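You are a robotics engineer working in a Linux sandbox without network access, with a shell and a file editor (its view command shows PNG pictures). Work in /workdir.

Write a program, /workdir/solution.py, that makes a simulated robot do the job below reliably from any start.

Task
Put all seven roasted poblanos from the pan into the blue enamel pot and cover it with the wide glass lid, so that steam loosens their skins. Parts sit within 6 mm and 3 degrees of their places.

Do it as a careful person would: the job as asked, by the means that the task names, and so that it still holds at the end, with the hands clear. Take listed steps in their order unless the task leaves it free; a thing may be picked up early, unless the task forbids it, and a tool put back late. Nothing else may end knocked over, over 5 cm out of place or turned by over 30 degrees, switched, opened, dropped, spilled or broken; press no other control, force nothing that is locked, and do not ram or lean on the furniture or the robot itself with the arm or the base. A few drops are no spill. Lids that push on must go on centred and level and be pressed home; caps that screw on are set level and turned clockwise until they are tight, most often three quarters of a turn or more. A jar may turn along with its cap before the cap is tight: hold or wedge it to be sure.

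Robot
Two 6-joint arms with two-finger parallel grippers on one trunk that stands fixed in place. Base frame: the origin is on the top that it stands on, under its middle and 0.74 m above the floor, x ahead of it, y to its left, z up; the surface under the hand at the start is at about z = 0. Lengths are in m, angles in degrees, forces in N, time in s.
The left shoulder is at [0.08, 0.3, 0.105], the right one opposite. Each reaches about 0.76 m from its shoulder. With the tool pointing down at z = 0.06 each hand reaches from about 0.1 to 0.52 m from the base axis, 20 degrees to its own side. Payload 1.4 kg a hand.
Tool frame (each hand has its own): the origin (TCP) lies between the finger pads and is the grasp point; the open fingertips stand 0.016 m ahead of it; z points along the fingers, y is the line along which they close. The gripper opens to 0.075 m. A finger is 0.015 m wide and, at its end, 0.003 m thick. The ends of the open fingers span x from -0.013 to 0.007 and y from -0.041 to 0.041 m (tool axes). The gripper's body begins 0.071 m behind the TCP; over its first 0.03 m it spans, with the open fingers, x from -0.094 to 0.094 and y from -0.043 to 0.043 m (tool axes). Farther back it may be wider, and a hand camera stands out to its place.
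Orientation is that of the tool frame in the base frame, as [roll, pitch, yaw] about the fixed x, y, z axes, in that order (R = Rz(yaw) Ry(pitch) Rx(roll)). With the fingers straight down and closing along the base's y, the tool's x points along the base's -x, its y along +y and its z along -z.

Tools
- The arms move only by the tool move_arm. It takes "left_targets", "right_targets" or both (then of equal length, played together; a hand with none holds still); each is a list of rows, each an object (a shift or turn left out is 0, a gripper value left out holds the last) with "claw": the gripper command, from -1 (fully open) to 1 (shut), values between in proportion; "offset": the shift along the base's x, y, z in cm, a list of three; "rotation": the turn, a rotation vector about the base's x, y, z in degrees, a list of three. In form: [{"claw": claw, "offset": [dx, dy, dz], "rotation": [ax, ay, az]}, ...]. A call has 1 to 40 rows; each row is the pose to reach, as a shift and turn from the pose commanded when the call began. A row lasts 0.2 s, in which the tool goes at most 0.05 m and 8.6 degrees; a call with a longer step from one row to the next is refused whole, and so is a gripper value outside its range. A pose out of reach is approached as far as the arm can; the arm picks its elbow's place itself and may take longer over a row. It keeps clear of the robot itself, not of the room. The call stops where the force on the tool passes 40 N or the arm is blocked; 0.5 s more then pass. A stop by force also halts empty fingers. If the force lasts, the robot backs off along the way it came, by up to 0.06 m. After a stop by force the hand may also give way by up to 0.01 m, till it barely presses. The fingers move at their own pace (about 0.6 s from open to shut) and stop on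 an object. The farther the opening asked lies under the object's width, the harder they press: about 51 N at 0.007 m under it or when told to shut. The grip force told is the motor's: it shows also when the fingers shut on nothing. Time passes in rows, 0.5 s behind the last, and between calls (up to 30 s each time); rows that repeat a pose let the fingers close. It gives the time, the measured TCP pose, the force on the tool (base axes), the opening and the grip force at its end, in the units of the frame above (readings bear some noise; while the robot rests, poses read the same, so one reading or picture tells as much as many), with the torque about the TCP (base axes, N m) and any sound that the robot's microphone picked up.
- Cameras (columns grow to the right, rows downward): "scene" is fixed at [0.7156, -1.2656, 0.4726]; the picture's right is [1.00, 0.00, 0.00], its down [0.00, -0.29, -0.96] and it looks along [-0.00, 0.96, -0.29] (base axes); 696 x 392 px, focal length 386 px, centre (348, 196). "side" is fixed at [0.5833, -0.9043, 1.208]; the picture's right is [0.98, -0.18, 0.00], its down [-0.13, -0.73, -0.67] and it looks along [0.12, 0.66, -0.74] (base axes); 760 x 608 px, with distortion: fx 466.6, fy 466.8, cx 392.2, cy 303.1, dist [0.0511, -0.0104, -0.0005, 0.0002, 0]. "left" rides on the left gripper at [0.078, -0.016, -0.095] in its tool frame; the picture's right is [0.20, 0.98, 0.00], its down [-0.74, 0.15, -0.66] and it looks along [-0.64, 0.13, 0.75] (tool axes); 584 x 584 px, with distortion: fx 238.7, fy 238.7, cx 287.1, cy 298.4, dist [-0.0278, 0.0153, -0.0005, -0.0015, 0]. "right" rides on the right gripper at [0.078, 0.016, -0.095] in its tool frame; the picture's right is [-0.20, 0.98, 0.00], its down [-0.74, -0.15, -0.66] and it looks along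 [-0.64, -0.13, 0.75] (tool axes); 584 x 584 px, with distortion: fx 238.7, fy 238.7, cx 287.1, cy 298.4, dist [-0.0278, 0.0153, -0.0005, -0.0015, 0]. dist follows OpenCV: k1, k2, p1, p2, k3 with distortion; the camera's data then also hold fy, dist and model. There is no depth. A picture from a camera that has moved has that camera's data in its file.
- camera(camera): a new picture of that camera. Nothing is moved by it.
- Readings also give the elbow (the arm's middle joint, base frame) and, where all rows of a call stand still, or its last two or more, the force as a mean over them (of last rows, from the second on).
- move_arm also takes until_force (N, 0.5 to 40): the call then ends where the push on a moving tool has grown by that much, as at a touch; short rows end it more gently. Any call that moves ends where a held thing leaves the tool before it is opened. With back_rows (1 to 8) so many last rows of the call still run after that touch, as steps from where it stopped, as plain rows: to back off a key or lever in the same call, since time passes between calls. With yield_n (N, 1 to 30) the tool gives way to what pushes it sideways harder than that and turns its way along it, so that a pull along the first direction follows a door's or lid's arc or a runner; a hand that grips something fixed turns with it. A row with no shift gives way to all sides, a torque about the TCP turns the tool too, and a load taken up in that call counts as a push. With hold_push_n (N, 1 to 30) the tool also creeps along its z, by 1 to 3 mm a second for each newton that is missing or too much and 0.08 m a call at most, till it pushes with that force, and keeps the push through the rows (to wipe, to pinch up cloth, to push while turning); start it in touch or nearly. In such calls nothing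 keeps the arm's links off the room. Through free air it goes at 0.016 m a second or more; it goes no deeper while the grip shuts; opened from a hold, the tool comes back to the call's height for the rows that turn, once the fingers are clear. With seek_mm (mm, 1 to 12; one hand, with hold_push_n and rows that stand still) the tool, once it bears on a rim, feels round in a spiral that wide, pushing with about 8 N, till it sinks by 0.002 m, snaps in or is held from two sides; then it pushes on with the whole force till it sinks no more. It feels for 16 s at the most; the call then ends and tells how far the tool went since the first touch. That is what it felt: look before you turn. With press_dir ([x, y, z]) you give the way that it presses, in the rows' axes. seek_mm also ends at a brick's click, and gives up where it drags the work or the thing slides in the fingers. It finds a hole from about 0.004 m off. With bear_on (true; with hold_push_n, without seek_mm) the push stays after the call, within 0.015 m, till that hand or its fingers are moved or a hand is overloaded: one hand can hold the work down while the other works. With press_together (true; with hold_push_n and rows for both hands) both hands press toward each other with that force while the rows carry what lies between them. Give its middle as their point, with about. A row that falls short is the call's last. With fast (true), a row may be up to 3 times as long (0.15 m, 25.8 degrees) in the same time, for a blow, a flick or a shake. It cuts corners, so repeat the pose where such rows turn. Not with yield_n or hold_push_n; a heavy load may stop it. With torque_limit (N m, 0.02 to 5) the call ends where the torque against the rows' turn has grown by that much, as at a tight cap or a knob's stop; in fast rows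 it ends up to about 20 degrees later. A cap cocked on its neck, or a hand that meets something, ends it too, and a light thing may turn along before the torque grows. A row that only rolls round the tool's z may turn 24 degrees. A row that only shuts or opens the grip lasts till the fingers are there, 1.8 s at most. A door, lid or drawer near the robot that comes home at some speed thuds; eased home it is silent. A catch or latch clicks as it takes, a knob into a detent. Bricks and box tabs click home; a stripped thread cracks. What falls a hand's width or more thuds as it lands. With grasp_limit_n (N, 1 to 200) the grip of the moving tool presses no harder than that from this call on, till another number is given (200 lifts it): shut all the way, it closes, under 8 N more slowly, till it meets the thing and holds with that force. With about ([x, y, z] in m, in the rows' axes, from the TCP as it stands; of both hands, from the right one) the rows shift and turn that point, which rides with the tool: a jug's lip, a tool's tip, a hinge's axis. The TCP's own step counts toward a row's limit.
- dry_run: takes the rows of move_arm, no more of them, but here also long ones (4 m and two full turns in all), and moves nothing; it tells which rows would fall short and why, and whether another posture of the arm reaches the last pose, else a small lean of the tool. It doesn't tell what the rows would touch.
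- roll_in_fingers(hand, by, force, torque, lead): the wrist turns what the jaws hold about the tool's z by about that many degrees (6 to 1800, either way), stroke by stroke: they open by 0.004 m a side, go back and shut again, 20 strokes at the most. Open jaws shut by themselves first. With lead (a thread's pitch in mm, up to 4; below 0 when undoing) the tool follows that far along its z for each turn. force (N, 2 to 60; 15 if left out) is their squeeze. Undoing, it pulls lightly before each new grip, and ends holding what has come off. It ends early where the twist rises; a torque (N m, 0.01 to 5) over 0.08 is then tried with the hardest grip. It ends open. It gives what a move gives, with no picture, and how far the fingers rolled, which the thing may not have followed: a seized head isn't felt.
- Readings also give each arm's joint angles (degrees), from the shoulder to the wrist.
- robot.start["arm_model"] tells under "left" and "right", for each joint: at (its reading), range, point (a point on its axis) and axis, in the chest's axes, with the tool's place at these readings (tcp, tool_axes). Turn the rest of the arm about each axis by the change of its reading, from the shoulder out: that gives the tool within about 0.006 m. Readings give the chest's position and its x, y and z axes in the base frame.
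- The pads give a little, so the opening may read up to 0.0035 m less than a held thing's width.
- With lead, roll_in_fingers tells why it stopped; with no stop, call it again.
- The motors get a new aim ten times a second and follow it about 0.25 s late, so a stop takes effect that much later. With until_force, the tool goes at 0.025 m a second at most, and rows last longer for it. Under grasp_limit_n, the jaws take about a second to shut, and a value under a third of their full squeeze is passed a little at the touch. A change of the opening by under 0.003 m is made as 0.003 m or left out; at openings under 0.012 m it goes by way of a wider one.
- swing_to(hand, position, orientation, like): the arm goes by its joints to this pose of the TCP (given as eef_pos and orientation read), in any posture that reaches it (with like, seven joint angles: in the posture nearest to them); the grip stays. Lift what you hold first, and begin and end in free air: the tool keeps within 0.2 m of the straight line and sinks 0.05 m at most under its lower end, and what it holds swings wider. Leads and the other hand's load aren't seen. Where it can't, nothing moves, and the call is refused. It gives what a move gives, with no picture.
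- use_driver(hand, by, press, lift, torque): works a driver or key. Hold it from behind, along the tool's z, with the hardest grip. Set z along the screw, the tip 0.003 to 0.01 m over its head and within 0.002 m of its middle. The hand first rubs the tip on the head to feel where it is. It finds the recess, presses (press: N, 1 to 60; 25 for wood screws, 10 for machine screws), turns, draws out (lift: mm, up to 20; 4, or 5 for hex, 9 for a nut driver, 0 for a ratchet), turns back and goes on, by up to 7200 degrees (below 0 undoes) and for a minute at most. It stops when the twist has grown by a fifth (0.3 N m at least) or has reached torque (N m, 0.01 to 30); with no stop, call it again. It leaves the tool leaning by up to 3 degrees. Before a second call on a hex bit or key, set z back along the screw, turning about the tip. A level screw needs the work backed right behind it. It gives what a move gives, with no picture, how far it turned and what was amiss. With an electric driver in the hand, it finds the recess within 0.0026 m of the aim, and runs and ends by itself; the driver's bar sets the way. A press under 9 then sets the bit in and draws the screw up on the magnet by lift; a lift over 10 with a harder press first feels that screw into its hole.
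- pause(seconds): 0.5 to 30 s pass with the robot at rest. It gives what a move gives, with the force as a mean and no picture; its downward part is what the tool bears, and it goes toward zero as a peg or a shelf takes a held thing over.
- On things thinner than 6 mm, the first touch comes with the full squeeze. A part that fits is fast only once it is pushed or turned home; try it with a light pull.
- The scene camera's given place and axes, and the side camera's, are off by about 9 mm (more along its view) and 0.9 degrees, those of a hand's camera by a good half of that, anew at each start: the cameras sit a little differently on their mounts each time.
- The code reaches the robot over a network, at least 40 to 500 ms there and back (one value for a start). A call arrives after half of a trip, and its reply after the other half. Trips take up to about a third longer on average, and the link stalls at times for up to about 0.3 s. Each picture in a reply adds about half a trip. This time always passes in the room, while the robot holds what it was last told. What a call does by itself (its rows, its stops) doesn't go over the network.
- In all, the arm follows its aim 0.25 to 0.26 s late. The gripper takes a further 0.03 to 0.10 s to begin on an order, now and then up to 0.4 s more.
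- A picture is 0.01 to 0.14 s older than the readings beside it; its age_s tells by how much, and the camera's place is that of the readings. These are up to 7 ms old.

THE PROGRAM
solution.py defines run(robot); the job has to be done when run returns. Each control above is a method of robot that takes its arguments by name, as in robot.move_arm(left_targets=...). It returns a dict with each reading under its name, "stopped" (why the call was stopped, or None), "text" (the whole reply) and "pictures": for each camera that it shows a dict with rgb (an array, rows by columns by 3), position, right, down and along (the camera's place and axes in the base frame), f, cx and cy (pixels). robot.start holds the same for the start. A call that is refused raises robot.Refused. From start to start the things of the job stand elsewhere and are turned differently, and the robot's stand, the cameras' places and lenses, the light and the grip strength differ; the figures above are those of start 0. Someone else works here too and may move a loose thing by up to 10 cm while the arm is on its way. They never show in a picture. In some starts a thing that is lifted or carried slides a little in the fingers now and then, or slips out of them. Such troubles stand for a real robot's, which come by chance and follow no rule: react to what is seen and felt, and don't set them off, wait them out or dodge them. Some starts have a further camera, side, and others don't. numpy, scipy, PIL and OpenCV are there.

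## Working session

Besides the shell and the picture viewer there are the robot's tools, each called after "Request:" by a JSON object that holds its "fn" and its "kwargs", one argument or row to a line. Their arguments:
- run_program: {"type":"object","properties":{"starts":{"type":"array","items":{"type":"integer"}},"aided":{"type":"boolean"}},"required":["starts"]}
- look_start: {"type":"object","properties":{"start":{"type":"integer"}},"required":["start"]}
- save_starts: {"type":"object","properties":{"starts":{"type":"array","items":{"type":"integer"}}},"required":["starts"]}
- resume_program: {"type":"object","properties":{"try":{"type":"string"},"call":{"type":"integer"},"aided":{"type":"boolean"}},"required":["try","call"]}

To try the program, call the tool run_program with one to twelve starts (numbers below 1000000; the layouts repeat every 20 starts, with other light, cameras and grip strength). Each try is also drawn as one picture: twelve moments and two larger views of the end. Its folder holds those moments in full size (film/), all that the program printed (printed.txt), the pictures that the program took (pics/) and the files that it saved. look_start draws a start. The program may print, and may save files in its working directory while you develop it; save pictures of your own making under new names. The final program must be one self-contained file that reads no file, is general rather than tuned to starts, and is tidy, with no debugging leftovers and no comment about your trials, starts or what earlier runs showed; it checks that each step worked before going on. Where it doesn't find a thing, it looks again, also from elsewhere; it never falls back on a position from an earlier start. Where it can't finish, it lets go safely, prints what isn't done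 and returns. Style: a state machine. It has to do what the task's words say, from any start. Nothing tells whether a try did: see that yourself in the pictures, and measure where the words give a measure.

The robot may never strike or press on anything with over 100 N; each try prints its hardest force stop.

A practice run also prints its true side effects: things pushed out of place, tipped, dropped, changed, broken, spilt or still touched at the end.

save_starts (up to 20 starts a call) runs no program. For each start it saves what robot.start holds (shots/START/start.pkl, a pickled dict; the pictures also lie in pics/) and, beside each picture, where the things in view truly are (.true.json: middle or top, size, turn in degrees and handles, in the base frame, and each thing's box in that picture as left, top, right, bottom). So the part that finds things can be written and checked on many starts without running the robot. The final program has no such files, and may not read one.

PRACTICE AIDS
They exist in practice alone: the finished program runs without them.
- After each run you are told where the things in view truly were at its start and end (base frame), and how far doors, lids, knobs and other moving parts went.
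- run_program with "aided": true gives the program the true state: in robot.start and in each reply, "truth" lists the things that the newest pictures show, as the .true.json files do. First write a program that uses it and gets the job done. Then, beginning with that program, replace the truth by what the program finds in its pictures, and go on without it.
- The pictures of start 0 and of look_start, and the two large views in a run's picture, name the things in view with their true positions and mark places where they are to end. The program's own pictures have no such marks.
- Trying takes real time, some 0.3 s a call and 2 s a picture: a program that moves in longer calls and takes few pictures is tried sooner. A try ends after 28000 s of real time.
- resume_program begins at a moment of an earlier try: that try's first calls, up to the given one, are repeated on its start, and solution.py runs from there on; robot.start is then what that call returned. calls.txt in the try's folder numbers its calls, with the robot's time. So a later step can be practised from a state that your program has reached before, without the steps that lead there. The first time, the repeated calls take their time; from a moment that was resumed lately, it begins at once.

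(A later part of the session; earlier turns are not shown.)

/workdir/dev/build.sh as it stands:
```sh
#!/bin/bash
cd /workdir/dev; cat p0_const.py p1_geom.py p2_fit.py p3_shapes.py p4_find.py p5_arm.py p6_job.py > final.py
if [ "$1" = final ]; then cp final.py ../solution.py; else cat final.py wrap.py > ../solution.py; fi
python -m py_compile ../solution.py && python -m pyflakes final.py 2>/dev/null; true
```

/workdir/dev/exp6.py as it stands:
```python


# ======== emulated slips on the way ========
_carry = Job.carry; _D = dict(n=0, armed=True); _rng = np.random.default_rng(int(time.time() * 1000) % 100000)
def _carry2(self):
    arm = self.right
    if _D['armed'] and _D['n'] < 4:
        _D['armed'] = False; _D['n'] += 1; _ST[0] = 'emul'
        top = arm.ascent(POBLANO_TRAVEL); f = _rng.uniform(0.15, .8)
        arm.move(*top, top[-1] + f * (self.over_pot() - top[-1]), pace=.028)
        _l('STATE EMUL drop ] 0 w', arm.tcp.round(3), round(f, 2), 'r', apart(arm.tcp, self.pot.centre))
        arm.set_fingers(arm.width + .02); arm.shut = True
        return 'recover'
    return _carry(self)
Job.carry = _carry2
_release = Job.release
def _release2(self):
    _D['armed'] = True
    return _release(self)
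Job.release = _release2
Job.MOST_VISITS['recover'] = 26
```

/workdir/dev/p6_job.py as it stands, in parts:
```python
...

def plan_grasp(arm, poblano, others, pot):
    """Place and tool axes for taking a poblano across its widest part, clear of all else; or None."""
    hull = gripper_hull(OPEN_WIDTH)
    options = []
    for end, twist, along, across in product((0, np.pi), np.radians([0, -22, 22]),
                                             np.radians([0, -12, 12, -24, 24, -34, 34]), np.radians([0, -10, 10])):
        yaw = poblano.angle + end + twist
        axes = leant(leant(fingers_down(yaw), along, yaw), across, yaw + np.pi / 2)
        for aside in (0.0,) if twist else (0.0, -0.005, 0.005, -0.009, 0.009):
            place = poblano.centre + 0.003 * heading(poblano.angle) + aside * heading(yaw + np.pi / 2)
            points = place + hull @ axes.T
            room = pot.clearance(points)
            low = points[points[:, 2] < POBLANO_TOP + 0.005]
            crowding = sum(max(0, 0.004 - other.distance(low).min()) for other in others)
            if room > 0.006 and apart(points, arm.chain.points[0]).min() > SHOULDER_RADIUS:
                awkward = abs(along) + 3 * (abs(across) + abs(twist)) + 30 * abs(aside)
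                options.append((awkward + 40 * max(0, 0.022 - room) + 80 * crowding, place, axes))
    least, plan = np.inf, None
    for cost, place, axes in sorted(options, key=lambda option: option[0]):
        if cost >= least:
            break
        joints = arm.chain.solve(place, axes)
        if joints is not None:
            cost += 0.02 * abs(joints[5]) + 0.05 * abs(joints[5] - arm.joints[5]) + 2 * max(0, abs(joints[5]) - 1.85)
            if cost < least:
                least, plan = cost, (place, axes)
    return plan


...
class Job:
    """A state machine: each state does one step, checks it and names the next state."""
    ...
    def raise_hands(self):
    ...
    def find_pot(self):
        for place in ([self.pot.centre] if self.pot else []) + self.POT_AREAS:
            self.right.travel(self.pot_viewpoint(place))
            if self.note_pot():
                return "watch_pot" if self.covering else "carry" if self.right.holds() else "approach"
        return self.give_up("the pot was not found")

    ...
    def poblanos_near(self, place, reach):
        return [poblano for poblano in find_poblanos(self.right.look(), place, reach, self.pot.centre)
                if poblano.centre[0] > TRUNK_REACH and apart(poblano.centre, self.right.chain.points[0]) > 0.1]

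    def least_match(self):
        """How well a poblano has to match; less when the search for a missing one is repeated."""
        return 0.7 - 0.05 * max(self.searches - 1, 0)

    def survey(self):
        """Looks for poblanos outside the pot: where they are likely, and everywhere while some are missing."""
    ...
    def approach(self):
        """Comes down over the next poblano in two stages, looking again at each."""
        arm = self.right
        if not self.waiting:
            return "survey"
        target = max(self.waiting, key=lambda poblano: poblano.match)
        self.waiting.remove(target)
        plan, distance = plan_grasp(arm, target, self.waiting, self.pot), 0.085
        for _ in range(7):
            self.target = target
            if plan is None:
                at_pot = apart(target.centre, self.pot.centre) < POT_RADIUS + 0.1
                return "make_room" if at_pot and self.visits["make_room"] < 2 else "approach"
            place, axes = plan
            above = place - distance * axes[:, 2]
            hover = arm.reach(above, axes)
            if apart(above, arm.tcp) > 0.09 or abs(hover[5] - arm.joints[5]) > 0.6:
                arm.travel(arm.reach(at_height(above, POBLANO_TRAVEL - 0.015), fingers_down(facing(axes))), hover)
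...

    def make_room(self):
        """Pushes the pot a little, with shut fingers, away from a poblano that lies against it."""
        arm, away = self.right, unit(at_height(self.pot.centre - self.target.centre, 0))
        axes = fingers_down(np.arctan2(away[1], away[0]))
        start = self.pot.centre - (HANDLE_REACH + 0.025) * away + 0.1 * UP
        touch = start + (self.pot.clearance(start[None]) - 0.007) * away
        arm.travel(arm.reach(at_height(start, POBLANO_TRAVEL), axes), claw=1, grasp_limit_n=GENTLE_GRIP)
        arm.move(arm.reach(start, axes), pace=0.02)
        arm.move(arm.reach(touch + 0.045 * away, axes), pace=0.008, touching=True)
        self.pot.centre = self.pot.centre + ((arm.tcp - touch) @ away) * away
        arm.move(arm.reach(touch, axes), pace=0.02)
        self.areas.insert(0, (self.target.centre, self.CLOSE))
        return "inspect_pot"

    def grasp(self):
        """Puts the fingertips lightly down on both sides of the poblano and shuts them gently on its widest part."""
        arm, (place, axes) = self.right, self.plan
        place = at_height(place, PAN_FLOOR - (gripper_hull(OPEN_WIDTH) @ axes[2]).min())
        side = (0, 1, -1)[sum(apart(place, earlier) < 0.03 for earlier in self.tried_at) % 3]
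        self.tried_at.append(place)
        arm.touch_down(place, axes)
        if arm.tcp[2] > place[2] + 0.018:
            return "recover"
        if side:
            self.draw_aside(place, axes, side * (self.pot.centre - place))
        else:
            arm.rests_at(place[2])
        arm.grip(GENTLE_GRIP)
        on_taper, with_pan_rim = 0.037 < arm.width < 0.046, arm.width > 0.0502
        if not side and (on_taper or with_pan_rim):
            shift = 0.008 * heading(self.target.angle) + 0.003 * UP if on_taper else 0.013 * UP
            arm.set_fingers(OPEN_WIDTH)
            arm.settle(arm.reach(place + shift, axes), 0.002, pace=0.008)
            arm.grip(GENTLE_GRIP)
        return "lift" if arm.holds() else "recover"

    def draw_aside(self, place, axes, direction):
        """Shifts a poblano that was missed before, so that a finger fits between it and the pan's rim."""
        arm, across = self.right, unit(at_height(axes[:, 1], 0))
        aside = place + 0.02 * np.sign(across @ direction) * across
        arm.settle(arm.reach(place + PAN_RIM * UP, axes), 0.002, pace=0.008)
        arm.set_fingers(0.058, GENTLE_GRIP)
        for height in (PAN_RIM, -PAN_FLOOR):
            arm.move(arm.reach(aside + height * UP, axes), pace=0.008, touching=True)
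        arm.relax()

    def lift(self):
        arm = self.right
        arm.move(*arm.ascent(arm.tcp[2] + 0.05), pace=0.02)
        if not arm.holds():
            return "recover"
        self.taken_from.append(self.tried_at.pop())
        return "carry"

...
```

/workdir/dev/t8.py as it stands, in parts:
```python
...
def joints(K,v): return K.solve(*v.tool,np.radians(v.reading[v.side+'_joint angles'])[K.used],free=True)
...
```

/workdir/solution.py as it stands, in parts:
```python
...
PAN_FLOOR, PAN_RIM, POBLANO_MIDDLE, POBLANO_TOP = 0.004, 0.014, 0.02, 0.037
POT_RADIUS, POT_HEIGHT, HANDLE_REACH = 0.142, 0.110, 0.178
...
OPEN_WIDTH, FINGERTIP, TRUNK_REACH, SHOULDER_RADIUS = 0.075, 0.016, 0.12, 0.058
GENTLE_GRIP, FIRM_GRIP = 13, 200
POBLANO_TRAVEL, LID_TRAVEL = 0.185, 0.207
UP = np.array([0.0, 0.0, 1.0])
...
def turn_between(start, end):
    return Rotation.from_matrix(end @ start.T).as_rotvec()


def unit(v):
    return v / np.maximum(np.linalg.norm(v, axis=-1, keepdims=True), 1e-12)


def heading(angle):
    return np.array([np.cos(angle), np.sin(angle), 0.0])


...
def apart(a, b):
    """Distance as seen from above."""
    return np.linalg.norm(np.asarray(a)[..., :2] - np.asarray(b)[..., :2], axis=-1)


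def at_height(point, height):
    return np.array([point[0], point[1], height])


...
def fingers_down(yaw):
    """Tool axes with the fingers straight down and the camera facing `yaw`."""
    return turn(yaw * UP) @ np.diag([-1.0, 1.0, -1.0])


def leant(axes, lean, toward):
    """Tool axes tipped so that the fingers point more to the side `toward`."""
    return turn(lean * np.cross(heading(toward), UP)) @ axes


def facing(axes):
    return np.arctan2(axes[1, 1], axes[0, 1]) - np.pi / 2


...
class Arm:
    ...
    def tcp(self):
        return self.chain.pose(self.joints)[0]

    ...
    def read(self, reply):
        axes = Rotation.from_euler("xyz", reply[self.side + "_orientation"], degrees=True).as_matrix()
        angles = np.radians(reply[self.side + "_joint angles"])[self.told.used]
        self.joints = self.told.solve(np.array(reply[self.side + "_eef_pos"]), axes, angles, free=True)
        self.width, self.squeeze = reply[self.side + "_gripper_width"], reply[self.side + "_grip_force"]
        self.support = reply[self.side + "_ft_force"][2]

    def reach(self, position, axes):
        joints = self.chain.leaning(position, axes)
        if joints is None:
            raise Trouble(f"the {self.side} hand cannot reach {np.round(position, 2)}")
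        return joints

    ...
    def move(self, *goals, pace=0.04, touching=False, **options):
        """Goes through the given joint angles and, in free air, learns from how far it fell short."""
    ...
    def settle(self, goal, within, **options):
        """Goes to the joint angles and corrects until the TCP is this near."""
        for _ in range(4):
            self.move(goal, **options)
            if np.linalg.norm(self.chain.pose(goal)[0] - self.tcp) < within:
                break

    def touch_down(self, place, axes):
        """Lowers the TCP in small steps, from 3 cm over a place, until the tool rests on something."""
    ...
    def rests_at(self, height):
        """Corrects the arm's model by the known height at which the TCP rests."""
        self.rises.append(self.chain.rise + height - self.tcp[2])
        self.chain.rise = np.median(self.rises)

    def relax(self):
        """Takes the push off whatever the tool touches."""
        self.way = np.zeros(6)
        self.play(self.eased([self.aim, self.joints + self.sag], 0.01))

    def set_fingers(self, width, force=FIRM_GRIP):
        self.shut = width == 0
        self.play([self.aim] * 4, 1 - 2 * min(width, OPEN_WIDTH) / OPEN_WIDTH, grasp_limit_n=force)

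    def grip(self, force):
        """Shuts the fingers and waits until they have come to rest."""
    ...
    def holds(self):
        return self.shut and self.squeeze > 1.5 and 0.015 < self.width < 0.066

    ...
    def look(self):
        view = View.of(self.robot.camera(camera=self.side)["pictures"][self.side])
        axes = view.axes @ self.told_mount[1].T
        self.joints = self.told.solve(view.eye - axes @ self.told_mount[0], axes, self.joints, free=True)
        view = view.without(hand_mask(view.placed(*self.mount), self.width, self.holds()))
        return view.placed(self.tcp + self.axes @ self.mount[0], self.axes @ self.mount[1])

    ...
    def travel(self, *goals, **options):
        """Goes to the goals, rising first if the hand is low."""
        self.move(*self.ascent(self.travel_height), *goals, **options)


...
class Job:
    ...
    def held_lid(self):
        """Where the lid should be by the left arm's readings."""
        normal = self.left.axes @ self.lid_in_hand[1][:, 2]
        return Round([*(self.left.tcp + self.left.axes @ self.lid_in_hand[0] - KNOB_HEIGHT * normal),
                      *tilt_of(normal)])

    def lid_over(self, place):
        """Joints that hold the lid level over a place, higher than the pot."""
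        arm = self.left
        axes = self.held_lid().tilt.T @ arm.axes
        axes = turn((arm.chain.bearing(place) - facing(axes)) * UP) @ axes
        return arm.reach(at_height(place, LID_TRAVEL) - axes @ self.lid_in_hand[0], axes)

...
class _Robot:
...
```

View /workdir/dev/v.png

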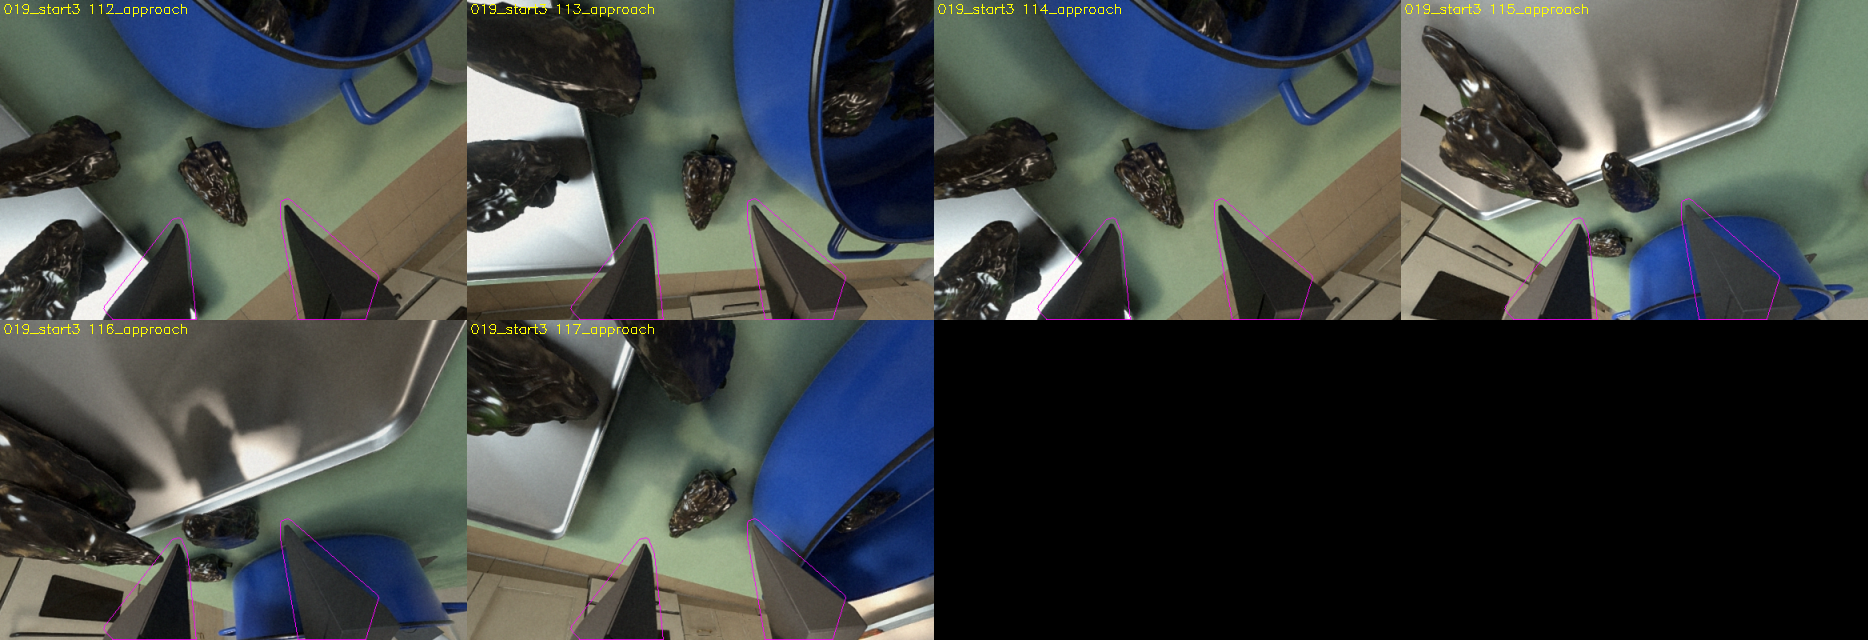

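```bash
cd /workdir/dev && python - <<'E'
s=open('p6_job.py').read()
s=s.replace('''def plan_grasp(arm, poblano, others, pot):
    """Place and tool axes for taking a poblano across its widest part, clear of all else; or None."""''','''def plan_grasp(arm, poblano, others, pot, planned=None):
    """Place and tool axes, near the `planned` ones, for taking a poblano across its widest part; or None."""''')
s=s.replace("np.radians([0, -12, 12, -24, 24, -34, 34])","np.radians([0, -12, 12, -24, 24, 30])")
s=s.replace('''        for aside in (0.0,) if twist else (0.0, -0.005, 0.005, -0.009, 0.009):
''','''        change = 0 if planned is None else np.linalg.norm(turn_between(planned, axes))
        for aside in (0.0,) if twist else (0.0, -0.005, 0.005, -0.009, 0.009):
''')
s=s.replace("awkward = abs(along) + 3 * (abs(across) + abs(twist)) + 30 * abs(aside)","awkward = abs(along) + 3 * (abs(across) + abs(twist)) + 30 * abs(aside) + 2.5 * min(change, 0.6)")
old=s[s.index("        for _ in range(7):\n            self.target = target"):s.index("    def make_room(self):")]
new='''        for looks in range(1, 6):
            self.target = target
            if plan is None:
                at_pot = apart(target.centre, self.pot.centre) < POT_RADIUS + 0.1
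                return "make_room" if at_pot and self.visits["make_room"] < 2 else "approach"
            place, axes = plan
            above = place - distance * axes[:, 2]
            hover = arm.reach(above, axes)
            if apart(above, arm.tcp) > 0.09 or abs(hover[5] - arm.joints[5]) > 0.6:
                arm.travel(arm.reach(at_height(above, POBLANO_TRAVEL - 0.015), fingers_down(facing(axes))), hover)
            else:
                arm.move(hover, pace=0.02)
            others = self.poblanos_near(target.centre, 0.16)
            clear = [poblano for poblano in others if poblano.match > self.least_match() - 0.06]
            if not clear:
                return "survey"
            target = min(clear, key=lambda poblano: apart(poblano.centre, target.centre))
            others.remove(target)
            self.waiting = [poblano for poblano in self.waiting if apart(poblano.centre, target.centre) > 0.035]
            plan = plan_grasp(arm, target, others, self.pot, axes)
            if plan is not None:
                shift, twist = apart(plan[0], place), np.linalg.norm(turn_between(axes, plan[1]))
                near = shift < 0.03 and twist < 0.5
                if near and looks > 3 or distance < 0.05 and shift < 0.012 and twist < 0.3:
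                    self.target, self.plan = target, plan
                    return "grasp"
                distance = 0.047 if near else 0.085
        return "approach"

'''
s=s.replace(old,new)
old=s[s.index("        arm.touch_down(place, axes)\n        if arm.tcp[2] > place[2] + 0.018"):s.index("        arm.grip(GENTLE_GRIP)\n        on_taper")]
new='''        arm.touch_down(place, axes)
        if side:
            self.draw_aside(place, axes, side * (self.pot.centre - place))
        if arm.tcp[2] > place[2] + 0.018:
            return "recover"
        if not side:
            arm.rests_at(place[2])
'''
s=s.replace(old,new)
old=s[s.index("    def draw_aside("):s.index("    def lift(self):")]
new='''    def draw_aside(self, place, axes, direction):
        """Shifts a poblano that was missed before, so that a finger fits between it and a rim or a neighbour."""
        arm, across = self.right, unit(at_height(axes[:, 1], 0))
        aside = place + 0.02 * np.sign(across @ direction) * across
        over = np.clip(place[2] + PAN_RIM, arm.tcp[2] + 0.001, arm.tcp[2] + PAN_RIM + 0.001)
        arm.settle(arm.reach(at_height(place, over), axes), 0.002, pace=0.008)
        arm.set_fingers(0.06, GENTLE_GRIP)
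        for height in (over, max(over - 0.02, place[2] - 0.006)):
            arm.move(arm.reach(at_height(aside, height), axes), pace=0.008, touching=True)
        arm.relax()

'''
s=s.replace(old,new)
open('p6_job.py','w').write(s)
E
cat > exp7.py <<'E'


# ---- experiment: draw aside
def run(robot):
    global _JOB, plan_grasp
    job = _JOB = Job(_Robot(robot)); arm = job.right
    job.raise_hands(); job.find_pot(); job.survey(); allp = sorted(job.waiting, key=lambda p: p.centre[0])[2:]
    for i, (lean, n) in enumerate([(0, 1), (12, 1), (24, 1), (0, 1), (24, 1), (-12, 2), (0, 2), (12, 2), (0, 2), (24, 2)]):
        def plan_grasp(arm, p, others, pot, planned=None):
            yaw = p.angle if np.cos(p.angle) > 0 else p.angle + np.pi
            return p.centre + 0.003 * heading(p.angle), leant(fingers_down(yaw), np.radians(lean), yaw)
        k = i % len(allp)
        job.waiting = [allp[k]]; job.tried_at = []
        try:
            if job.approach() != 'grasp': print(i, 'no grasp'); continue
            t = allp[k] = job.target; job.tried_at = [job.plan[0]] * n
            tr = lambda: min([x for x in _TRUTH[0] if 'poblano' in x['name']], key=lambda x: apart(x['centre'], t.centre))
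            t0 = tr(); c0 = np.array(t0['centre']); r = job.grasp(); z = arm.tcp[2]; w = arm.width; tcp = arm.tcp
            arm.look(); t1 = tr(); c1 = np.array(t1['centre']); r2 = job.lift() if r == 'lift' else '-'
            print(i, 'lean', lean, 'stem', 'fwd' if np.cos(t.angle) > 0 else 'back', 'z %.0f' % (z * 1e3), 'w', w, 'moved', ((c1 - c0) * 1e3).round(), 'yaw', t1['yaw'] - t0['yaw'], r, r2)
            if arm.holds(): arm.move(arm.reach(tcp + .003 * UP, job.plan[1]), pace=.02)
            arm.set_fingers(OPEN_WIDTH); arm.travel()
        except Trouble as e: print(i, lean, e); arm.set_fingers(OPEN_WIDTH); arm.travel()
E
./build.sh && cat exp7.py >> ../solution.py
```

```text
(no output)
```

Request:
{"fn": "run_program", "kwargs": {
  "starts": [12,9],
  "aided": true
}}

```text
start 12: the program ran to its end; ended at 436 s after 253 calls; force stops 0; side effects: none; picture: runs/021_start12/film.png
truly, at the start (base frame, m): blue enamel pot middle [0.337, 0.084, 0.055], turned 169.0 degrees; roasted poblano middle [0.497, -0.194, 0.021], turned -154.0 degrees; roasted poblano middle [0.421, -0.181, 0.021], turned 14.0 degrees; roasted poblano middle [0.341, -0.198, 0.021], turned -157.0 degrees; roasted poblano middle [0.262, -0.2, 0.021], turned -167.0 degrees; roasted poblano middle [0.468, -0.322, 0.021], turned 29.0 degrees; roasted poblano middle [0.382, -0.339, 0.021], turned -168.0 degrees; roasted poblano middle [0.299, -0.326, 0.021], turned 24.0 degrees; wide glass lid middle [0.364, 0.423, 0.03], turned 94.0 degrees; roasting pan middle [0.382, -0.261, 0.007], turned 91.0 degrees; mill spindle middle [0.255, -0.498, 0.098], turned 90.0 degrees; spindle block middle [0.255, -0.52, 0.019], turned 90.0 degrees; clay dish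 middle [0.11, -0.505, 0.019], turned 90.0 degrees; nylon bush middle [0.195, -0.602, 0.012], turned 90.0 degrees; wing nut middle [0.275, -0.65, 0.01], turned -170.0 degrees; feed worm middle [0.205, -0.665, 0.017], turned 90.0 degrees
truly, at the end (base frame, m): blue enamel pot middle [0.337, 0.084, 0.055], turned 169.0 degrees; roasted poblano middle [0.497, -0.194, 0.021], turned -150.0 degrees; roasted poblano middle [0.424, -0.179, 0.021], turned 15.0 degrees; roasted poblano middle [0.333, -0.201, 0.021], turned -149.0 degrees; roasted poblano middle [0.262, -0.2, 0.021], turned -163.0 degrees; roasted poblano middle [0.445, -0.335, 0.021], turned 60.0 degrees; roasted poblano middle [0.382, -0.338, 0.021], turned -149.0 degrees; roasted poblano middle [0.298, -0.326, 0.021], turned 28.0 degrees; wide glass lid middle [0.364, 0.423, 0.03], turned 94.0 degrees; mill spindle middle [0.255, -0.498, 0.098], turned 90.0 degrees; roasting pan middle [0.382, -0.261, 0.007], turned 91.0 degrees; spindle block middle [0.255, -0.52, 0.019], turned 90.0 degrees; nylon bush middle [0.195, -0.602, 0.012], turned 90.0 degrees; clay dish middle [0.11, -0.505, 0.019], turned 90.0 degrees; wing nut middle [0.275, -0.65, 0.01], turned -170.0 degrees; feed worm middle [0.205, -0.665, 0.017], turned 90.0 degrees
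0 lean 0 stem fwd z 19 w 0.0494 moved [17.  4.  0.] yaw 148.0 lift carry
1 lean 12 stem back z 20 w 0.0492 moved [-12.   6.   0.] yaw 338.0 lift carry
2 lean 24 stem fwd z 21 w 0.047 moved [-16.   4.   0.] yaw 20.0 lift carry
3 lean 0 stem back z 21 w 0.0511 moved [-13.  -5.   0.] yaw -180.0 lift carry
4 24 the right hand cannot reach [ 0.34 -0.17  0.1 ]
5 lean -12 stem back z 22 w 0.0468 moved [12. -8.  0.] yaw 2.0 lift carry
6 lean 0 stem back z 19 w 0.0487 moved [15.  0.  0.] yaw -24.0 lift carry
7 lean 12 stem back z 19 w 0.0516 moved [-10.  -7.   0.] yaw -196.0 lift carry
8 lean 0 stem fwd z 20 w 0.0485 moved [-13.  -3.   0.] yaw -2.0 lift carry
9 lean 24 stem back z 21 w 0.0511 moved [11.  3.  0.] yaw 151.0 lift carry

start 9: the program ran to its end; ended at 467 s after 277 calls; force stops 0; side effects: none; picture: runs/021_start9/film.png
truly, at the start (base frame, m): blue enamel pot middle [0.4, -0.02, 0.055], turned 165.0 degrees; roasted poblano middle [0.541, -0.293, 0.021], turned -156.0 degrees; roasted poblano middle [0.465, -0.277, 0.021], turned 13.0 degrees; roasted poblano middle [0.385, -0.292, 0.021], turned -159.0 degrees; roasted poblano middle [0.305, -0.292, 0.021], turned -169.0 degrees; roasted poblano middle [0.508, -0.419, 0.021], turned 28.0 degrees; roasted poblano middle [0.422, -0.434, 0.021], turned -170.0 degrees; roasted poblano middle [0.339, -0.419, 0.021], turned 23.0 degrees; wide glass lid middle [0.437, 0.326, 0.03], turned 95.0 degrees; roasting pan middle [0.424, -0.357, 0.007], turned 90.0 degrees; mill spindle middle [0.305, -0.598, 0.098], turned 90.0 degrees; spindle block middle [0.305, -0.62, 0.019], turned 90.0 degrees; crank washer middle [0.305, -0.648, 0.039], turned 90.0 degrees; clay dish middle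 [0.16, -0.605, 0.019], turned 90.0 degrees; slotted divider middle [0.369, 0.27, -0.31], turned 90.0 degrees; slotted divider middle [0.333, 0.27, -0.31], turned 90.0 degrees
truly, at the end (base frame, m): blue enamel pot middle [0.4, -0.02, 0.055], turned 165.0 degrees; roasted poblano middle [0.532, -0.295, 0.021], turned -161.0 degrees; roasted poblano middle [0.463, -0.276, 0.021], turned 1.0 degrees; roasted poblano middle [0.374, -0.3, 0.021], turned -155.0 degrees; roasted poblano middle [0.305, -0.291, 0.021], turned -166.0 degrees; roasted poblano middle [0.538, -0.421, 0.021], turned 14.0 degrees; roasted poblano middle [0.428, -0.432, 0.021], turned -168.0 degrees; roasted poblano middle [0.34, -0.419, 0.021], turned 27.0 degrees; wide glass lid middle [0.437, 0.326, 0.03], turned 95.0 degrees; roasting pan middle [0.425, -0.357, 0.007], turned 90.0 degrees; mill spindle middle [0.305, -0.598, 0.098], turned 90.0 degrees; spindle block middle [0.305, -0.62, 0.019], turned 90.0 degrees; crank washer middle [0.305, -0.648, 0.039], turned 90.0 degrees
0 lean 0 stem fwd z 21 w 0.0467 moved [18.  2.  0.] yaw 162.0 lift carry
1 lean 12 stem back z 21 w 0.0487 moved [-10.   6.   0.] yaw 123.0 lift carry
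2 lean 24 stem fwd z 21 w 0.0406 moved [-18.   5.   0.] yaw 142.0 lift carry
3 lean 0 stem back z 21 w 0.0484 moved [16.  0.  0.] yaw -20.0 lift carry
4 lean 24 stem fwd z 20 w 0.0481 moved [-19.   2.   0.] yaw 137.0 lift carry
5 lean -12 stem fwd z 23 w 0.0476 moved [-13.  -1.   0.] yaw 139.0 lift carry
6 lean 0 stem back z 19 w 0.0496 moved [16. -4.  0.] yaw -329.0 lift carry
7 lean 12 stem fwd z 20 w 0.0487 moved [13. -5.  0.] yaw 144.0 lift carry
8 lean 0 stem back z 22 w 0.0478 moved [13.  0.  0.] yaw 141.0 lift carry
9 lean 24 stem back z 22 w 0.0522 moved [12.  0.  0.] yaw 153.0 lift carry
```

```bash
cd /workdir/dev && ./build.sh && cat exp6.py >> ../solution.py
```

```text
(no output)
```

Request:
{"fn": "run_program", "kwargs": {
  "starts": [3,12,9,14,15,18],
  "aided": true
}}

```text
start 3: the program ran to its end; ended at 885 s after 490 calls; force stops 0; side effects: poblano was dropped, not set down; poblano was dropped, not set down; poblano was dropped, not set down; picture: runs/022_start3/film.png
truly, at the start (base frame, m): blue enamel pot middle [0.286, 0.088, 0.055], turned 180.0 degrees; roasted poblano middle [0.452, -0.197, 0.021], turned -156.0 degrees; roasted poblano middle [0.376, -0.182, 0.021], turned 13.0 degrees; roasted poblano middle [0.296, -0.197, 0.021], turned -159.0 degrees; roasted poblano middle [0.216, -0.197, 0.021], turned -169.0 degrees; roasted poblano middle [0.42, -0.323, 0.021], turned 28.0 degrees; roasted poblano middle [0.333, -0.339, 0.021], turned -170.0 degrees; roasted poblano middle [0.251, -0.323, 0.021], turned 23.0 degrees; wide glass lid middle [0.331, 0.428, 0.03], turned 86.0 degrees; roasting pan middle [0.335, -0.261, 0.007], turned 90.0 degrees; mill spindle middle [0.205, -0.498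, 0.098], turned 90.0 degrees; spindle block middle [0.205, -0.52, 0.019], turned 90.0 degrees; crank washer middle [0.205, -0.548, 0.039], turned 90.0 degrees; clay dish middle [0.06, -0.505, 0.019], turned 90.0 degrees; nylon bush middle [0.145, -0.602, 0.012], turned 90.0 degrees
truly, at the end (base frame, m): blue enamel pot middle [0.279, 0.151, 0.055], turned 177.0 degrees; roasted poblano middle [0.227, 0.201, 0.021], turned -74.0 degrees; roasted poblano middle [0.317, 0.057, 0.04], turned -71.0 degrees; roasted poblano middle [0.307, 0.213, 0.021], turned -133.0 degrees; roasted poblano middle [0.318, 0.104, 0.021], turned 128.0 degrees; roasted poblano middle [0.219, 0.142, 0.021], turned 73.0 degrees; roasted poblano middle [0.368, 0.158, 0.017], turned -93.0 degrees; roasted poblano middle [0.237, 0.074, 0.021], turned -70.0 degrees; wide glass lid middle [0.279, 0.15, 0.132], turned 26.0 degrees; roasting pan middle [0.325, -0.253, 0.007], turned 86.0 degrees
stop: grasp row 3 (right hand): the held thing left t
stop: lift row 6 (right hand): the held thing left t
stop: lift row 6 (right hand): the held thing left t
stop: lift row 4 (right hand): the held thing left t
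stop: lift row 5 (right hand): the held thing left t
{'find_pot': 1, 'approach': 33, 'survey': 22, 'recover': 10, 'make_room': 2, 'find_lid': 1, 'take_lid': 1, 'seat_lid': 1} in 7 covered True t 884.7

start 12: the program ran to its end; ended at 838 s after 443 calls; force stops 0; side effects: poblano was dropped, not set down; poblano was dropped, not set down; poblano was dropped, not set down; poblano was dropped, not set down; picture: runs/022_start12/film.png
truly, at the start (base frame, m): blue enamel pot middle [0.337, 0.084, 0.055], turned 169.0 degrees; roasted poblano middle [0.497, -0.194, 0.021], turned -154.0 degrees; roasted poblano middle [0.421, -0.181, 0.021], turned 14.0 degrees; roasted poblano middle [0.341, -0.198, 0.021], turned -157.0 degrees; roasted poblano middle [0.262, -0.2, 0.021], turned -167.0 degrees; roasted poblano middle [0.468, -0.322, 0.021], turned 29.0 degrees; roasted poblano middle [0.382, -0.339, 0.021], turned -168.0 degrees; roasted poblano middle [0.299, -0.326, 0.021], turned 24.0 degrees; wide glass lid middle [0.364, 0.423, 0.03], turned 94.0 degrees; roasting pan middle [0.382, -0.261, 0.007], turned 91.0 degrees; mill spindle middle [0.255, -0.498, 0.098], turned 90.0 degrees; spindle block middle [0.255, -0.52, 0.019], turned 90.0 degrees; clay dish middle [0.11, -0.505, 0.019], turned 90.0 degrees; nylon bush middle [0.195, -0.602, 0.012], turned 90.0 degrees; wing nut middle [0.275, -0.65, 0.01], turned -170.0 degrees; feed worm middle [0.205, -0.665, 0.017], turned 90.0 degrees
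truly, at the end (base frame, m): blue enamel pot middle [0.304, 0.112, 0.055], turned 168.0 degrees; roasted poblano middle [0.486, -0.002, 0.017], turned -19.0 degrees; roasted poblano middle [0.367, 0.051, 0.021], turned 3.0 degrees; roasted poblano middle [0.243, 0.098, 0.031], turned -3.0 degrees; roasted poblano middle [0.302, 0.088, 0.016], turned -163.0 degrees; roasted poblano middle [0.373, 0.156, 0.021], turned 162.0 degrees; roasted poblano middle [0.334, 0.191, 0.021], turned -44.0 degrees; roasted poblano middle [0.267, 0.192, 0.016], turned -23.0 degrees; wide glass lid middle [0.304, 0.111, 0.132], turned 33.0 degrees; roasting pan middle [0.382, -0.261, 0.007], turned 91.0 degrees
stop: lift row 5 (right hand): the held thing left t
stop: lift row 5 (right hand): the held thing left t
Not done, because no further poblano was found: 6 of 7 poblanos are known to be in the pot, and it is covered.
{'find_pot': 1, 'approach': 40, 'survey': 40, 'recover': 7, 'make_room': 2, 'find_lid': 1, 'take_lid': 1, 'seat_lid': 1} in 6 covered True t 837.3

start 9: the program ran to its end; ended at 648 s after 354 calls; force stops 0; side effects: poblano was dropped, not set down; poblano was dropped, not set down; poblano was dropped, not set down; picture: runs/022_start9/film.png
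truly, at the start (base frame, m): blue enamel pot middle [0.4, -0.02, 0.055], turned 165.0 degrees; roasted poblano middle [0.541, -0.293, 0.021], turned -156.0 degrees; roasted poblano middle [0.465, -0.277, 0.021], turned 13.0 degrees; roasted poblano middle [0.385, -0.292, 0.021], turned -159.0 degrees; roasted poblano middle [0.305, -0.292, 0.021], turned -169.0 degrees; roasted poblano middle [0.508, -0.419, 0.021], turned 28.0 degrees; roasted poblano middle [0.422, -0.434, 0.021], turned -170.0 degrees; roasted poblano middle [0.339, -0.419, 0.021], turned 23.0 degrees; wide glass lid middle [0.437, 0.326, 0.03], turned 95.0 degrees; roasting pan middle [0.424, -0.357, 0.007], turned 90.0 degrees; mill spindle middle [0.305, -0.598, 0.098], turned 90.0 degrees; spindle block middle [0.305, -0.62, 0.019], turned 90.0 degrees; crank washer middle [0.305, -0.648, 0.039], turned 90.0 degrees; clay dish middle [0.16, -0.605, 0.019], turned 90.0 degrees; slotted divider middle [0.369, 0.27, -0.31], turned 90.0 degrees; slotted divider middle [0.333, 0.27, -0.31], turned 90.0 degrees
truly, at the end (base frame, m): blue enamel pot middle [0.372, 0.042, 0.055], turned 164.0 degrees; roasted poblano middle [0.325, 0.099, 0.021], turned -86.0 degrees; roasted poblano middle [0.427, 0.071, 0.021], turned 57.0 degrees; roasted poblano middle [0.305, 0.004, 0.021], turned -123.0 degrees; roasted poblano middle [0.395, -0.067, 0.027], turned -72.0 degrees; roasted poblano middle [0.396, 0.143, 0.017], turned -5.0 degrees; roasted poblano middle [0.407, 0.028, 0.016], turned 70.0 degrees; roasted poblano middle [0.362, 0.022, 0.021], turned 46.0 degrees; wide glass lid middle [0.371, 0.043, 0.132], turned 51.0 degrees; roasting pan middle [0.424, -0.357, 0.007], turned 90.0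 degrees; mill spindle middle [0.305, -0.598, 0.098], turned 90.0 degrees; spindle block middle [0.305, -0.62, 0.019], turned 90.0 degrees
{'find_pot': 1, 'approach': 26, 'survey': 13, 'recover': 7, 'make_room': 2, 'find_lid': 1, 'take_lid': 1, 'seat_lid': 1} in 7 covered True t 648.1

start 14: the program ran to its end; ended at 518 s after 298 calls; force stops 0; side effects: none; picture: runs/022_start14/film.png
truly, at the start (base frame, m): blue enamel pot middle [0.35, 0.08, 0.055], turned 165.0 degrees; roasted poblano middle [0.497, -0.205, 0.021], turned -158.0 degrees; roasted poblano middle [0.422, -0.186, 0.021], turned 10.0 degrees; roasted poblano middle [0.341, -0.197, 0.021], turned -161.0 degrees; roasted poblano middle [0.262, -0.193, 0.021], turned -171.0 degrees; roasted poblano middle [0.459, -0.33, 0.021], turned 25.0 degrees; roasted poblano middle [0.372, -0.341, 0.021], turned -172.0 degrees; roasted poblano middle [0.29, -0.321, 0.021], turned 20.0 degrees; wide glass lid middle [0.401, 0.422, 0.03], turned 86.0 degrees; roasting pan middle [0.377, -0.263, 0.007], turned 87.0 degrees; mill spindle middle [0.255, -0.498, 0.098], turned 90.0 degrees; spindle block middle [0.255, -0.52, 0.019], turned 90.0 degrees; clay dish middle [0.11, -0.505, 0.019], turned 90.0 degrees; nylon bush middle [0.195, -0.602, 0.012], turned 90.0 degrees; wing nut middle [0.275, -0.65, 0.01], turned -170.0 degrees; feed worm middle [0.205, -0.665, 0.017], turned 90.0 degrees
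truly, at the end (base frame, m): blue enamel pot middle [0.35, 0.08, 0.055], turned 165.0 degrees; roasted poblano middle [0.43, 0.064, 0.025], turned -39.0 degrees; roasted poblano middle [0.307, 0.023, 0.016], turned 136.0 degrees; roasted poblano middle [0.401, 0.142, 0.021], turned 84.0 degrees; roasted poblano middle [0.373, 0.081, 0.021], turned 117.0 degrees; roasted poblano middle [0.334, 0.138, 0.03], turned -46.0 degrees; roasted poblano middle [0.286, 0.096, 0.021], turned -120.0 degrees; roasted poblano middle [0.367, 0.013, 0.025], turned -21.0 degrees; wide glass lid middle [0.349, 0.08, 0.132], turned 29.0 degrees; roasting pan middle [0.379, -0.261, 0.007], turned 87.0 degrees; mill spindle middle [0.255, -0.498, 0.098], turned 90.0 degrees
{'find_pot': 1, 'approach': 18, 'survey': 10, 'recover': 5, 'find_lid': 1, 'take_lid': 1, 'seat_lid': 1} in 7 covered True t 517.6

start 15: the program ran to its end; ended at 898 s after 430 calls; force stops 0; side effects: poblano was dropped, not set down; poblano was dropped, not set down; poblano was dropped, not set down; poblano was dropped, not set down; picture: runs/022_start15/film.png
truly, at the start (base frame, m): blue enamel pot middle [0.302, 0.087, 0.055], turned 171.0 degrees; roasted poblano middle [0.487, -0.202, 0.021], turned -156.0 degrees; roasted poblano middle [0.411, -0.186, 0.021], turned 12.0 degrees; roasted poblano middle [0.331, -0.2, 0.021], turned -159.0 degrees; roasted poblano middle [0.251, -0.198, 0.021], turned -169.0 degrees; roasted poblano middle [0.453, -0.328, 0.021], turned 27.0 degrees; roasted poblano middle [0.366, -0.342, 0.021], turned -170.0 degrees; roasted poblano middle [0.283, -0.325, 0.021], turned 22.0 degrees; wide glass lid middle [0.42, 0.43, 0.03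], turned -2.0 degrees; roasting pan middle [0.369, -0.265, 0.007], turned 89.0 degrees; mill spindle middle [0.255, -0.498, 0.098], turned 90.0 degrees; spindle block middle [0.255, -0.52, 0.019], turned 90.0 degrees; crank washer middle [0.255, -0.548, 0.039], turned 90.0 degrees; clay dish middle [0.11, -0.505, 0.019], turned 90.0 degrees; nylon bush middle [0.195, -0.602, 0.012], turned 90.0 degrees; wing nut middle [0.275, -0.65, 0.01], turned -170.0 degrees
truly, at the end (base frame, m): blue enamel pot middle [0.302, 0.087, 0.055], turned 171.0 degrees; roasted poblano middle [0.318, 0.179, 0.032], turned -38.0 degrees; roasted poblano middle [0.273, 0.124, 0.021], turned 68.0 degrees; roasted poblano middle [0.333, 0.054, 0.021], turned -107.0 degrees; roasted poblano middle [0.343, 0.141, 0.021], turned -156.0 degrees; roasted poblano middle [0.228, 0.061, 0.021], turned -32.0 degrees; roasted poblano middle [0.387, 0.096, 0.016], turned 49.0 degrees; roasted poblano middle [0.294, 0.013, 0.021], turned 49.0 degrees; wide glass lid middle [0.301, 0.088, 0.132], turned -62.0 degrees; roasting pan middle [0.366, -0.264, 0.007], turned 89.0 degrees; mill spindle middle [0.255, -0.498, 0.098], turned 90.0 degrees
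{'find_pot': 1, 'approach': 28, 'survey': 14, 'recover': 8, 'find_lid': 1, 'take_lid': 1, 'seat_lid': 1} in 7 covered True t 897.0

start 18: the program ran to its end; ended at 754 s after 412 calls; force stops 0; side effects: poblano was dropped, not set down; poblano was dropped, not set down; picture: runs/022_start18/film.png
truly, at the start (base frame, m): blue enamel pot middle [0.38, 0.135, 0.055], turned 168.0 degrees; roasted poblano middle [0.558, -0.145, 0.021], turned -155.0 degrees; roasted poblano middle [0.481, -0.13, 0.021], turned 13.0 degrees; roasted poblano middle [0.401, -0.146, 0.021], turned -158.0 degrees; roasted poblano middle [0.322, -0.146, 0.021], turned -168.0 degrees; roasted poblano middle [0.526, -0.272, 0.021], turned 28.0 degrees; roasted poblano middle [0.44, -0.288, 0.021], turned -169.0 degrees; roasted poblano middle [0.357, -0.273, 0.021], turned 23.0 degrees; wide glass lid middle [0.425, 0.461, 0.03], turned 90.0 degrees; roasting pan middle [0.441, -0.21, 0.007], turned 90.0 degrees; mill spindle middle [0.305, -0.448, 0.098], turned 90.0 degrees; spindle block middle [0.305, -0.47, 0.019], turned 90.0 degrees; clay dish middle [0.16, -0.455, 0.019], turned 90.0 degrees; nylon bush middle [0.245, -0.552, 0.012], turned 90.0 degrees; feed worm middle [0.255, -0.615, 0.017], turned 90.0 degrees; crank grip middle [0.193, -0.64, 0.021], turned 90.0 degrees
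truly, at the end (base frame, m): blue enamel pot middle [0.368, 0.163, 0.055], turned 168.0 degrees; roasted poblano middle [0.426, 0.153, 0.021], turned -111.0 degrees; roasted poblano middle [0.397, 0.119, 0.021], turned -124.0 degrees; roasted poblano middle [0.381, 0.242, 0.021], turned 169.0 degrees; roasted poblano middle [0.324, 0.126, 0.03], turned 95.0 degrees; roasted poblano middle [0.333, 0.192, 0.021], turned 64.0 degrees; roasted poblano middle [0.398, 0.077, 0.018], turned -65.0 degrees; roasted poblano middle [0.442, 0.218, 0.021], turned 63.0 degrees; wide glass lid middle [0.367, 0.162, 0.132], turned 39.0 degrees; roasting pan middle [0.441, -0.207, 0.007], turned 90.0 degrees
{'find_pot': 1, 'approach': 29, 'survey': 29, 'recover': 5, 'make_room': 1, 'find_lid': 1, 'take_lid': 1, 'seat_lid': 1} in 7 covered True t 754.0
```

```bash
cd /workdir/dev && python summ.py 022 | sed 's/(r[+-][0-9]*)//g; s/ s s s watch_pot find_lid take_lid watch_pot seat_lid//' | cut -c1-900
```

```text
022_start12 find_pot s G480/10.3 recover s G485/10.1 z37 G487/10.8 recover s G482/10.2 z49 s G480/10.8 (thud) recover s G475/9.2 z48 G485/10.9 recover s make_room G480/10.2 z70 s regrasp recover s G408/8.0 <<row 5 (right hand): the held thing lef>> recover s DRAW G410/11.5 <<row 5 (right hand): the held thing lef>> recover s make_room s s G482/11.1 z84 s s s s s s s s s s s s s s s s s s s s s s s s s R R R R R check_cover R
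022_start14 find_pot s G488/10.7 (thud) recover s G479/9.8 z38 G488/10.6 recover s regrasp recover s G469/12.2 z55 G483/10.1 (thud) recover s G494/11.2 z70 s G481/9.9 (thud) recover s G488/10.3 z69 G460/11.7 z69 R R R R R R check_cover R
022_start15 find_pot s G470/11.7 (thud) recover s G491/10.7 z42 G486/9.5 (thud) recover s regrasp recover s DRAW regrasp recover s DRAW G483/9.9 z53 regrasp recover s DRAW F15! regrasp recover s DRAW G510/9.3 (thud) recover s s G482/9.3 z53 s G494/9.4 (thud) recover s DRAW G501/10.8 z61 F13! G514/8.2 z57 G462/11.0 z79 G498/12.0 z69 R R R R R check_cover R
022_start18 find_pot s G483/9.0 (thud) recover s G478/8.5 z48 G475/10.7 (thud) recover s G489/9.9 z55 G483/10.8 recover s G486/10.2 z64 make_room regrasp recover s G421/11.5 (thud) recover s DRAW G516/9.1 z76 s G483/10.0 z82 G486/9.9 z87 s s s s s s s s s s s s s s s s s s s G491/9.9 z79 R R R R R check_cover R
022_start3 find_pot s G486/10.4 (thud) recover s G486/10.5 z56 G490/10.9 (thud) recover s G483/10.0 z57 G486/10.4 recover s G480/7.8 z58 G480/10.0 recover s G490/10.3 z77 <<row 3 (right hand): the held thing lef>> regrasp recover s s DRAW G429/11.9 <<row 6 (right hand): the held thing lef>> recover s s s s make_room s DRAW G397/8.8 <<row 6 (right hand): the held thing lef>> recover s DRAW G474/9.1 z89 s G230/7.4 <<row 4 (right hand): the held thing lef>> recover s s DRAW G419/10.5 <<row 5 (right hand): the held thing lef>> recover s DRAW regrasp recover s make_room s DRAW G534/10.1 z96 R R R R check_cover R
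022_start9 find_pot s G467/11.9 (thud) recover s G496/11.5 z52 G487/10.7 recover s G490/10.2 z31 G484/10.1 recover s G484/10.1 z56 G481/10.1 recover s make_room s regrasp recover s regrasp recover s make_room DRAW G461/9.5 z67 G467/11.2 z69 s EXC Trouble('the right hand cannot reach [ 0.55 -0.16  0.06]') recover s G484/10.6 z86 R R R R check_cover R
```

```bash
cd /workdir/dev && cat > exp8.py <<'E'


# ======== emulated lid slips ========
_rng = np.random.default_rng(int(time.time() * 1000) % 100000); _D = dict(n=0)
def _skip(self):
    self.delivered, self.covering = 7, True
    return 'watch_pot'
Job.approach = _skip
_seat = Job.seat_lid
def _seat2(self):
    arm = self.left
    if _D['n'] < 1:
        _D['n'] += 1; _ST[0] = 'emul'
        f = FRACTIONS[int(round(abs(self.robot.start['right_eef_pos'][1]) * 1e4)) % len(FRACTIONS)]
        arm.move(arm.joints + f * (self.lid_over(self.pot.centre) - arm.joints), pace=.02)
        r = apart(self.held_lid().centre, self.pot.centre)
        arm.set_fingers(arm.width + .02); arm.shut = True; self.robot.pause(seconds=1.5); self.right.look()
        print('dropped at r %.3f' % r, [(t['name'][-3:], t['centre'], t['tilt']) for t in _TRUTH[0] or [] if 'lid' in t['name'] or 'pot' in t['name']])
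        return 'recover_lid'
    return _seat(self)
Job.seat_lid = _seat2
FRACTIONS = [_rng.uniform(0, 1)]
E
./build.sh && cat exp8.py >> ../solution.py; cat > ../.fmt <<'E'
E
rm ../.fmt
```

```text
(no output)
```

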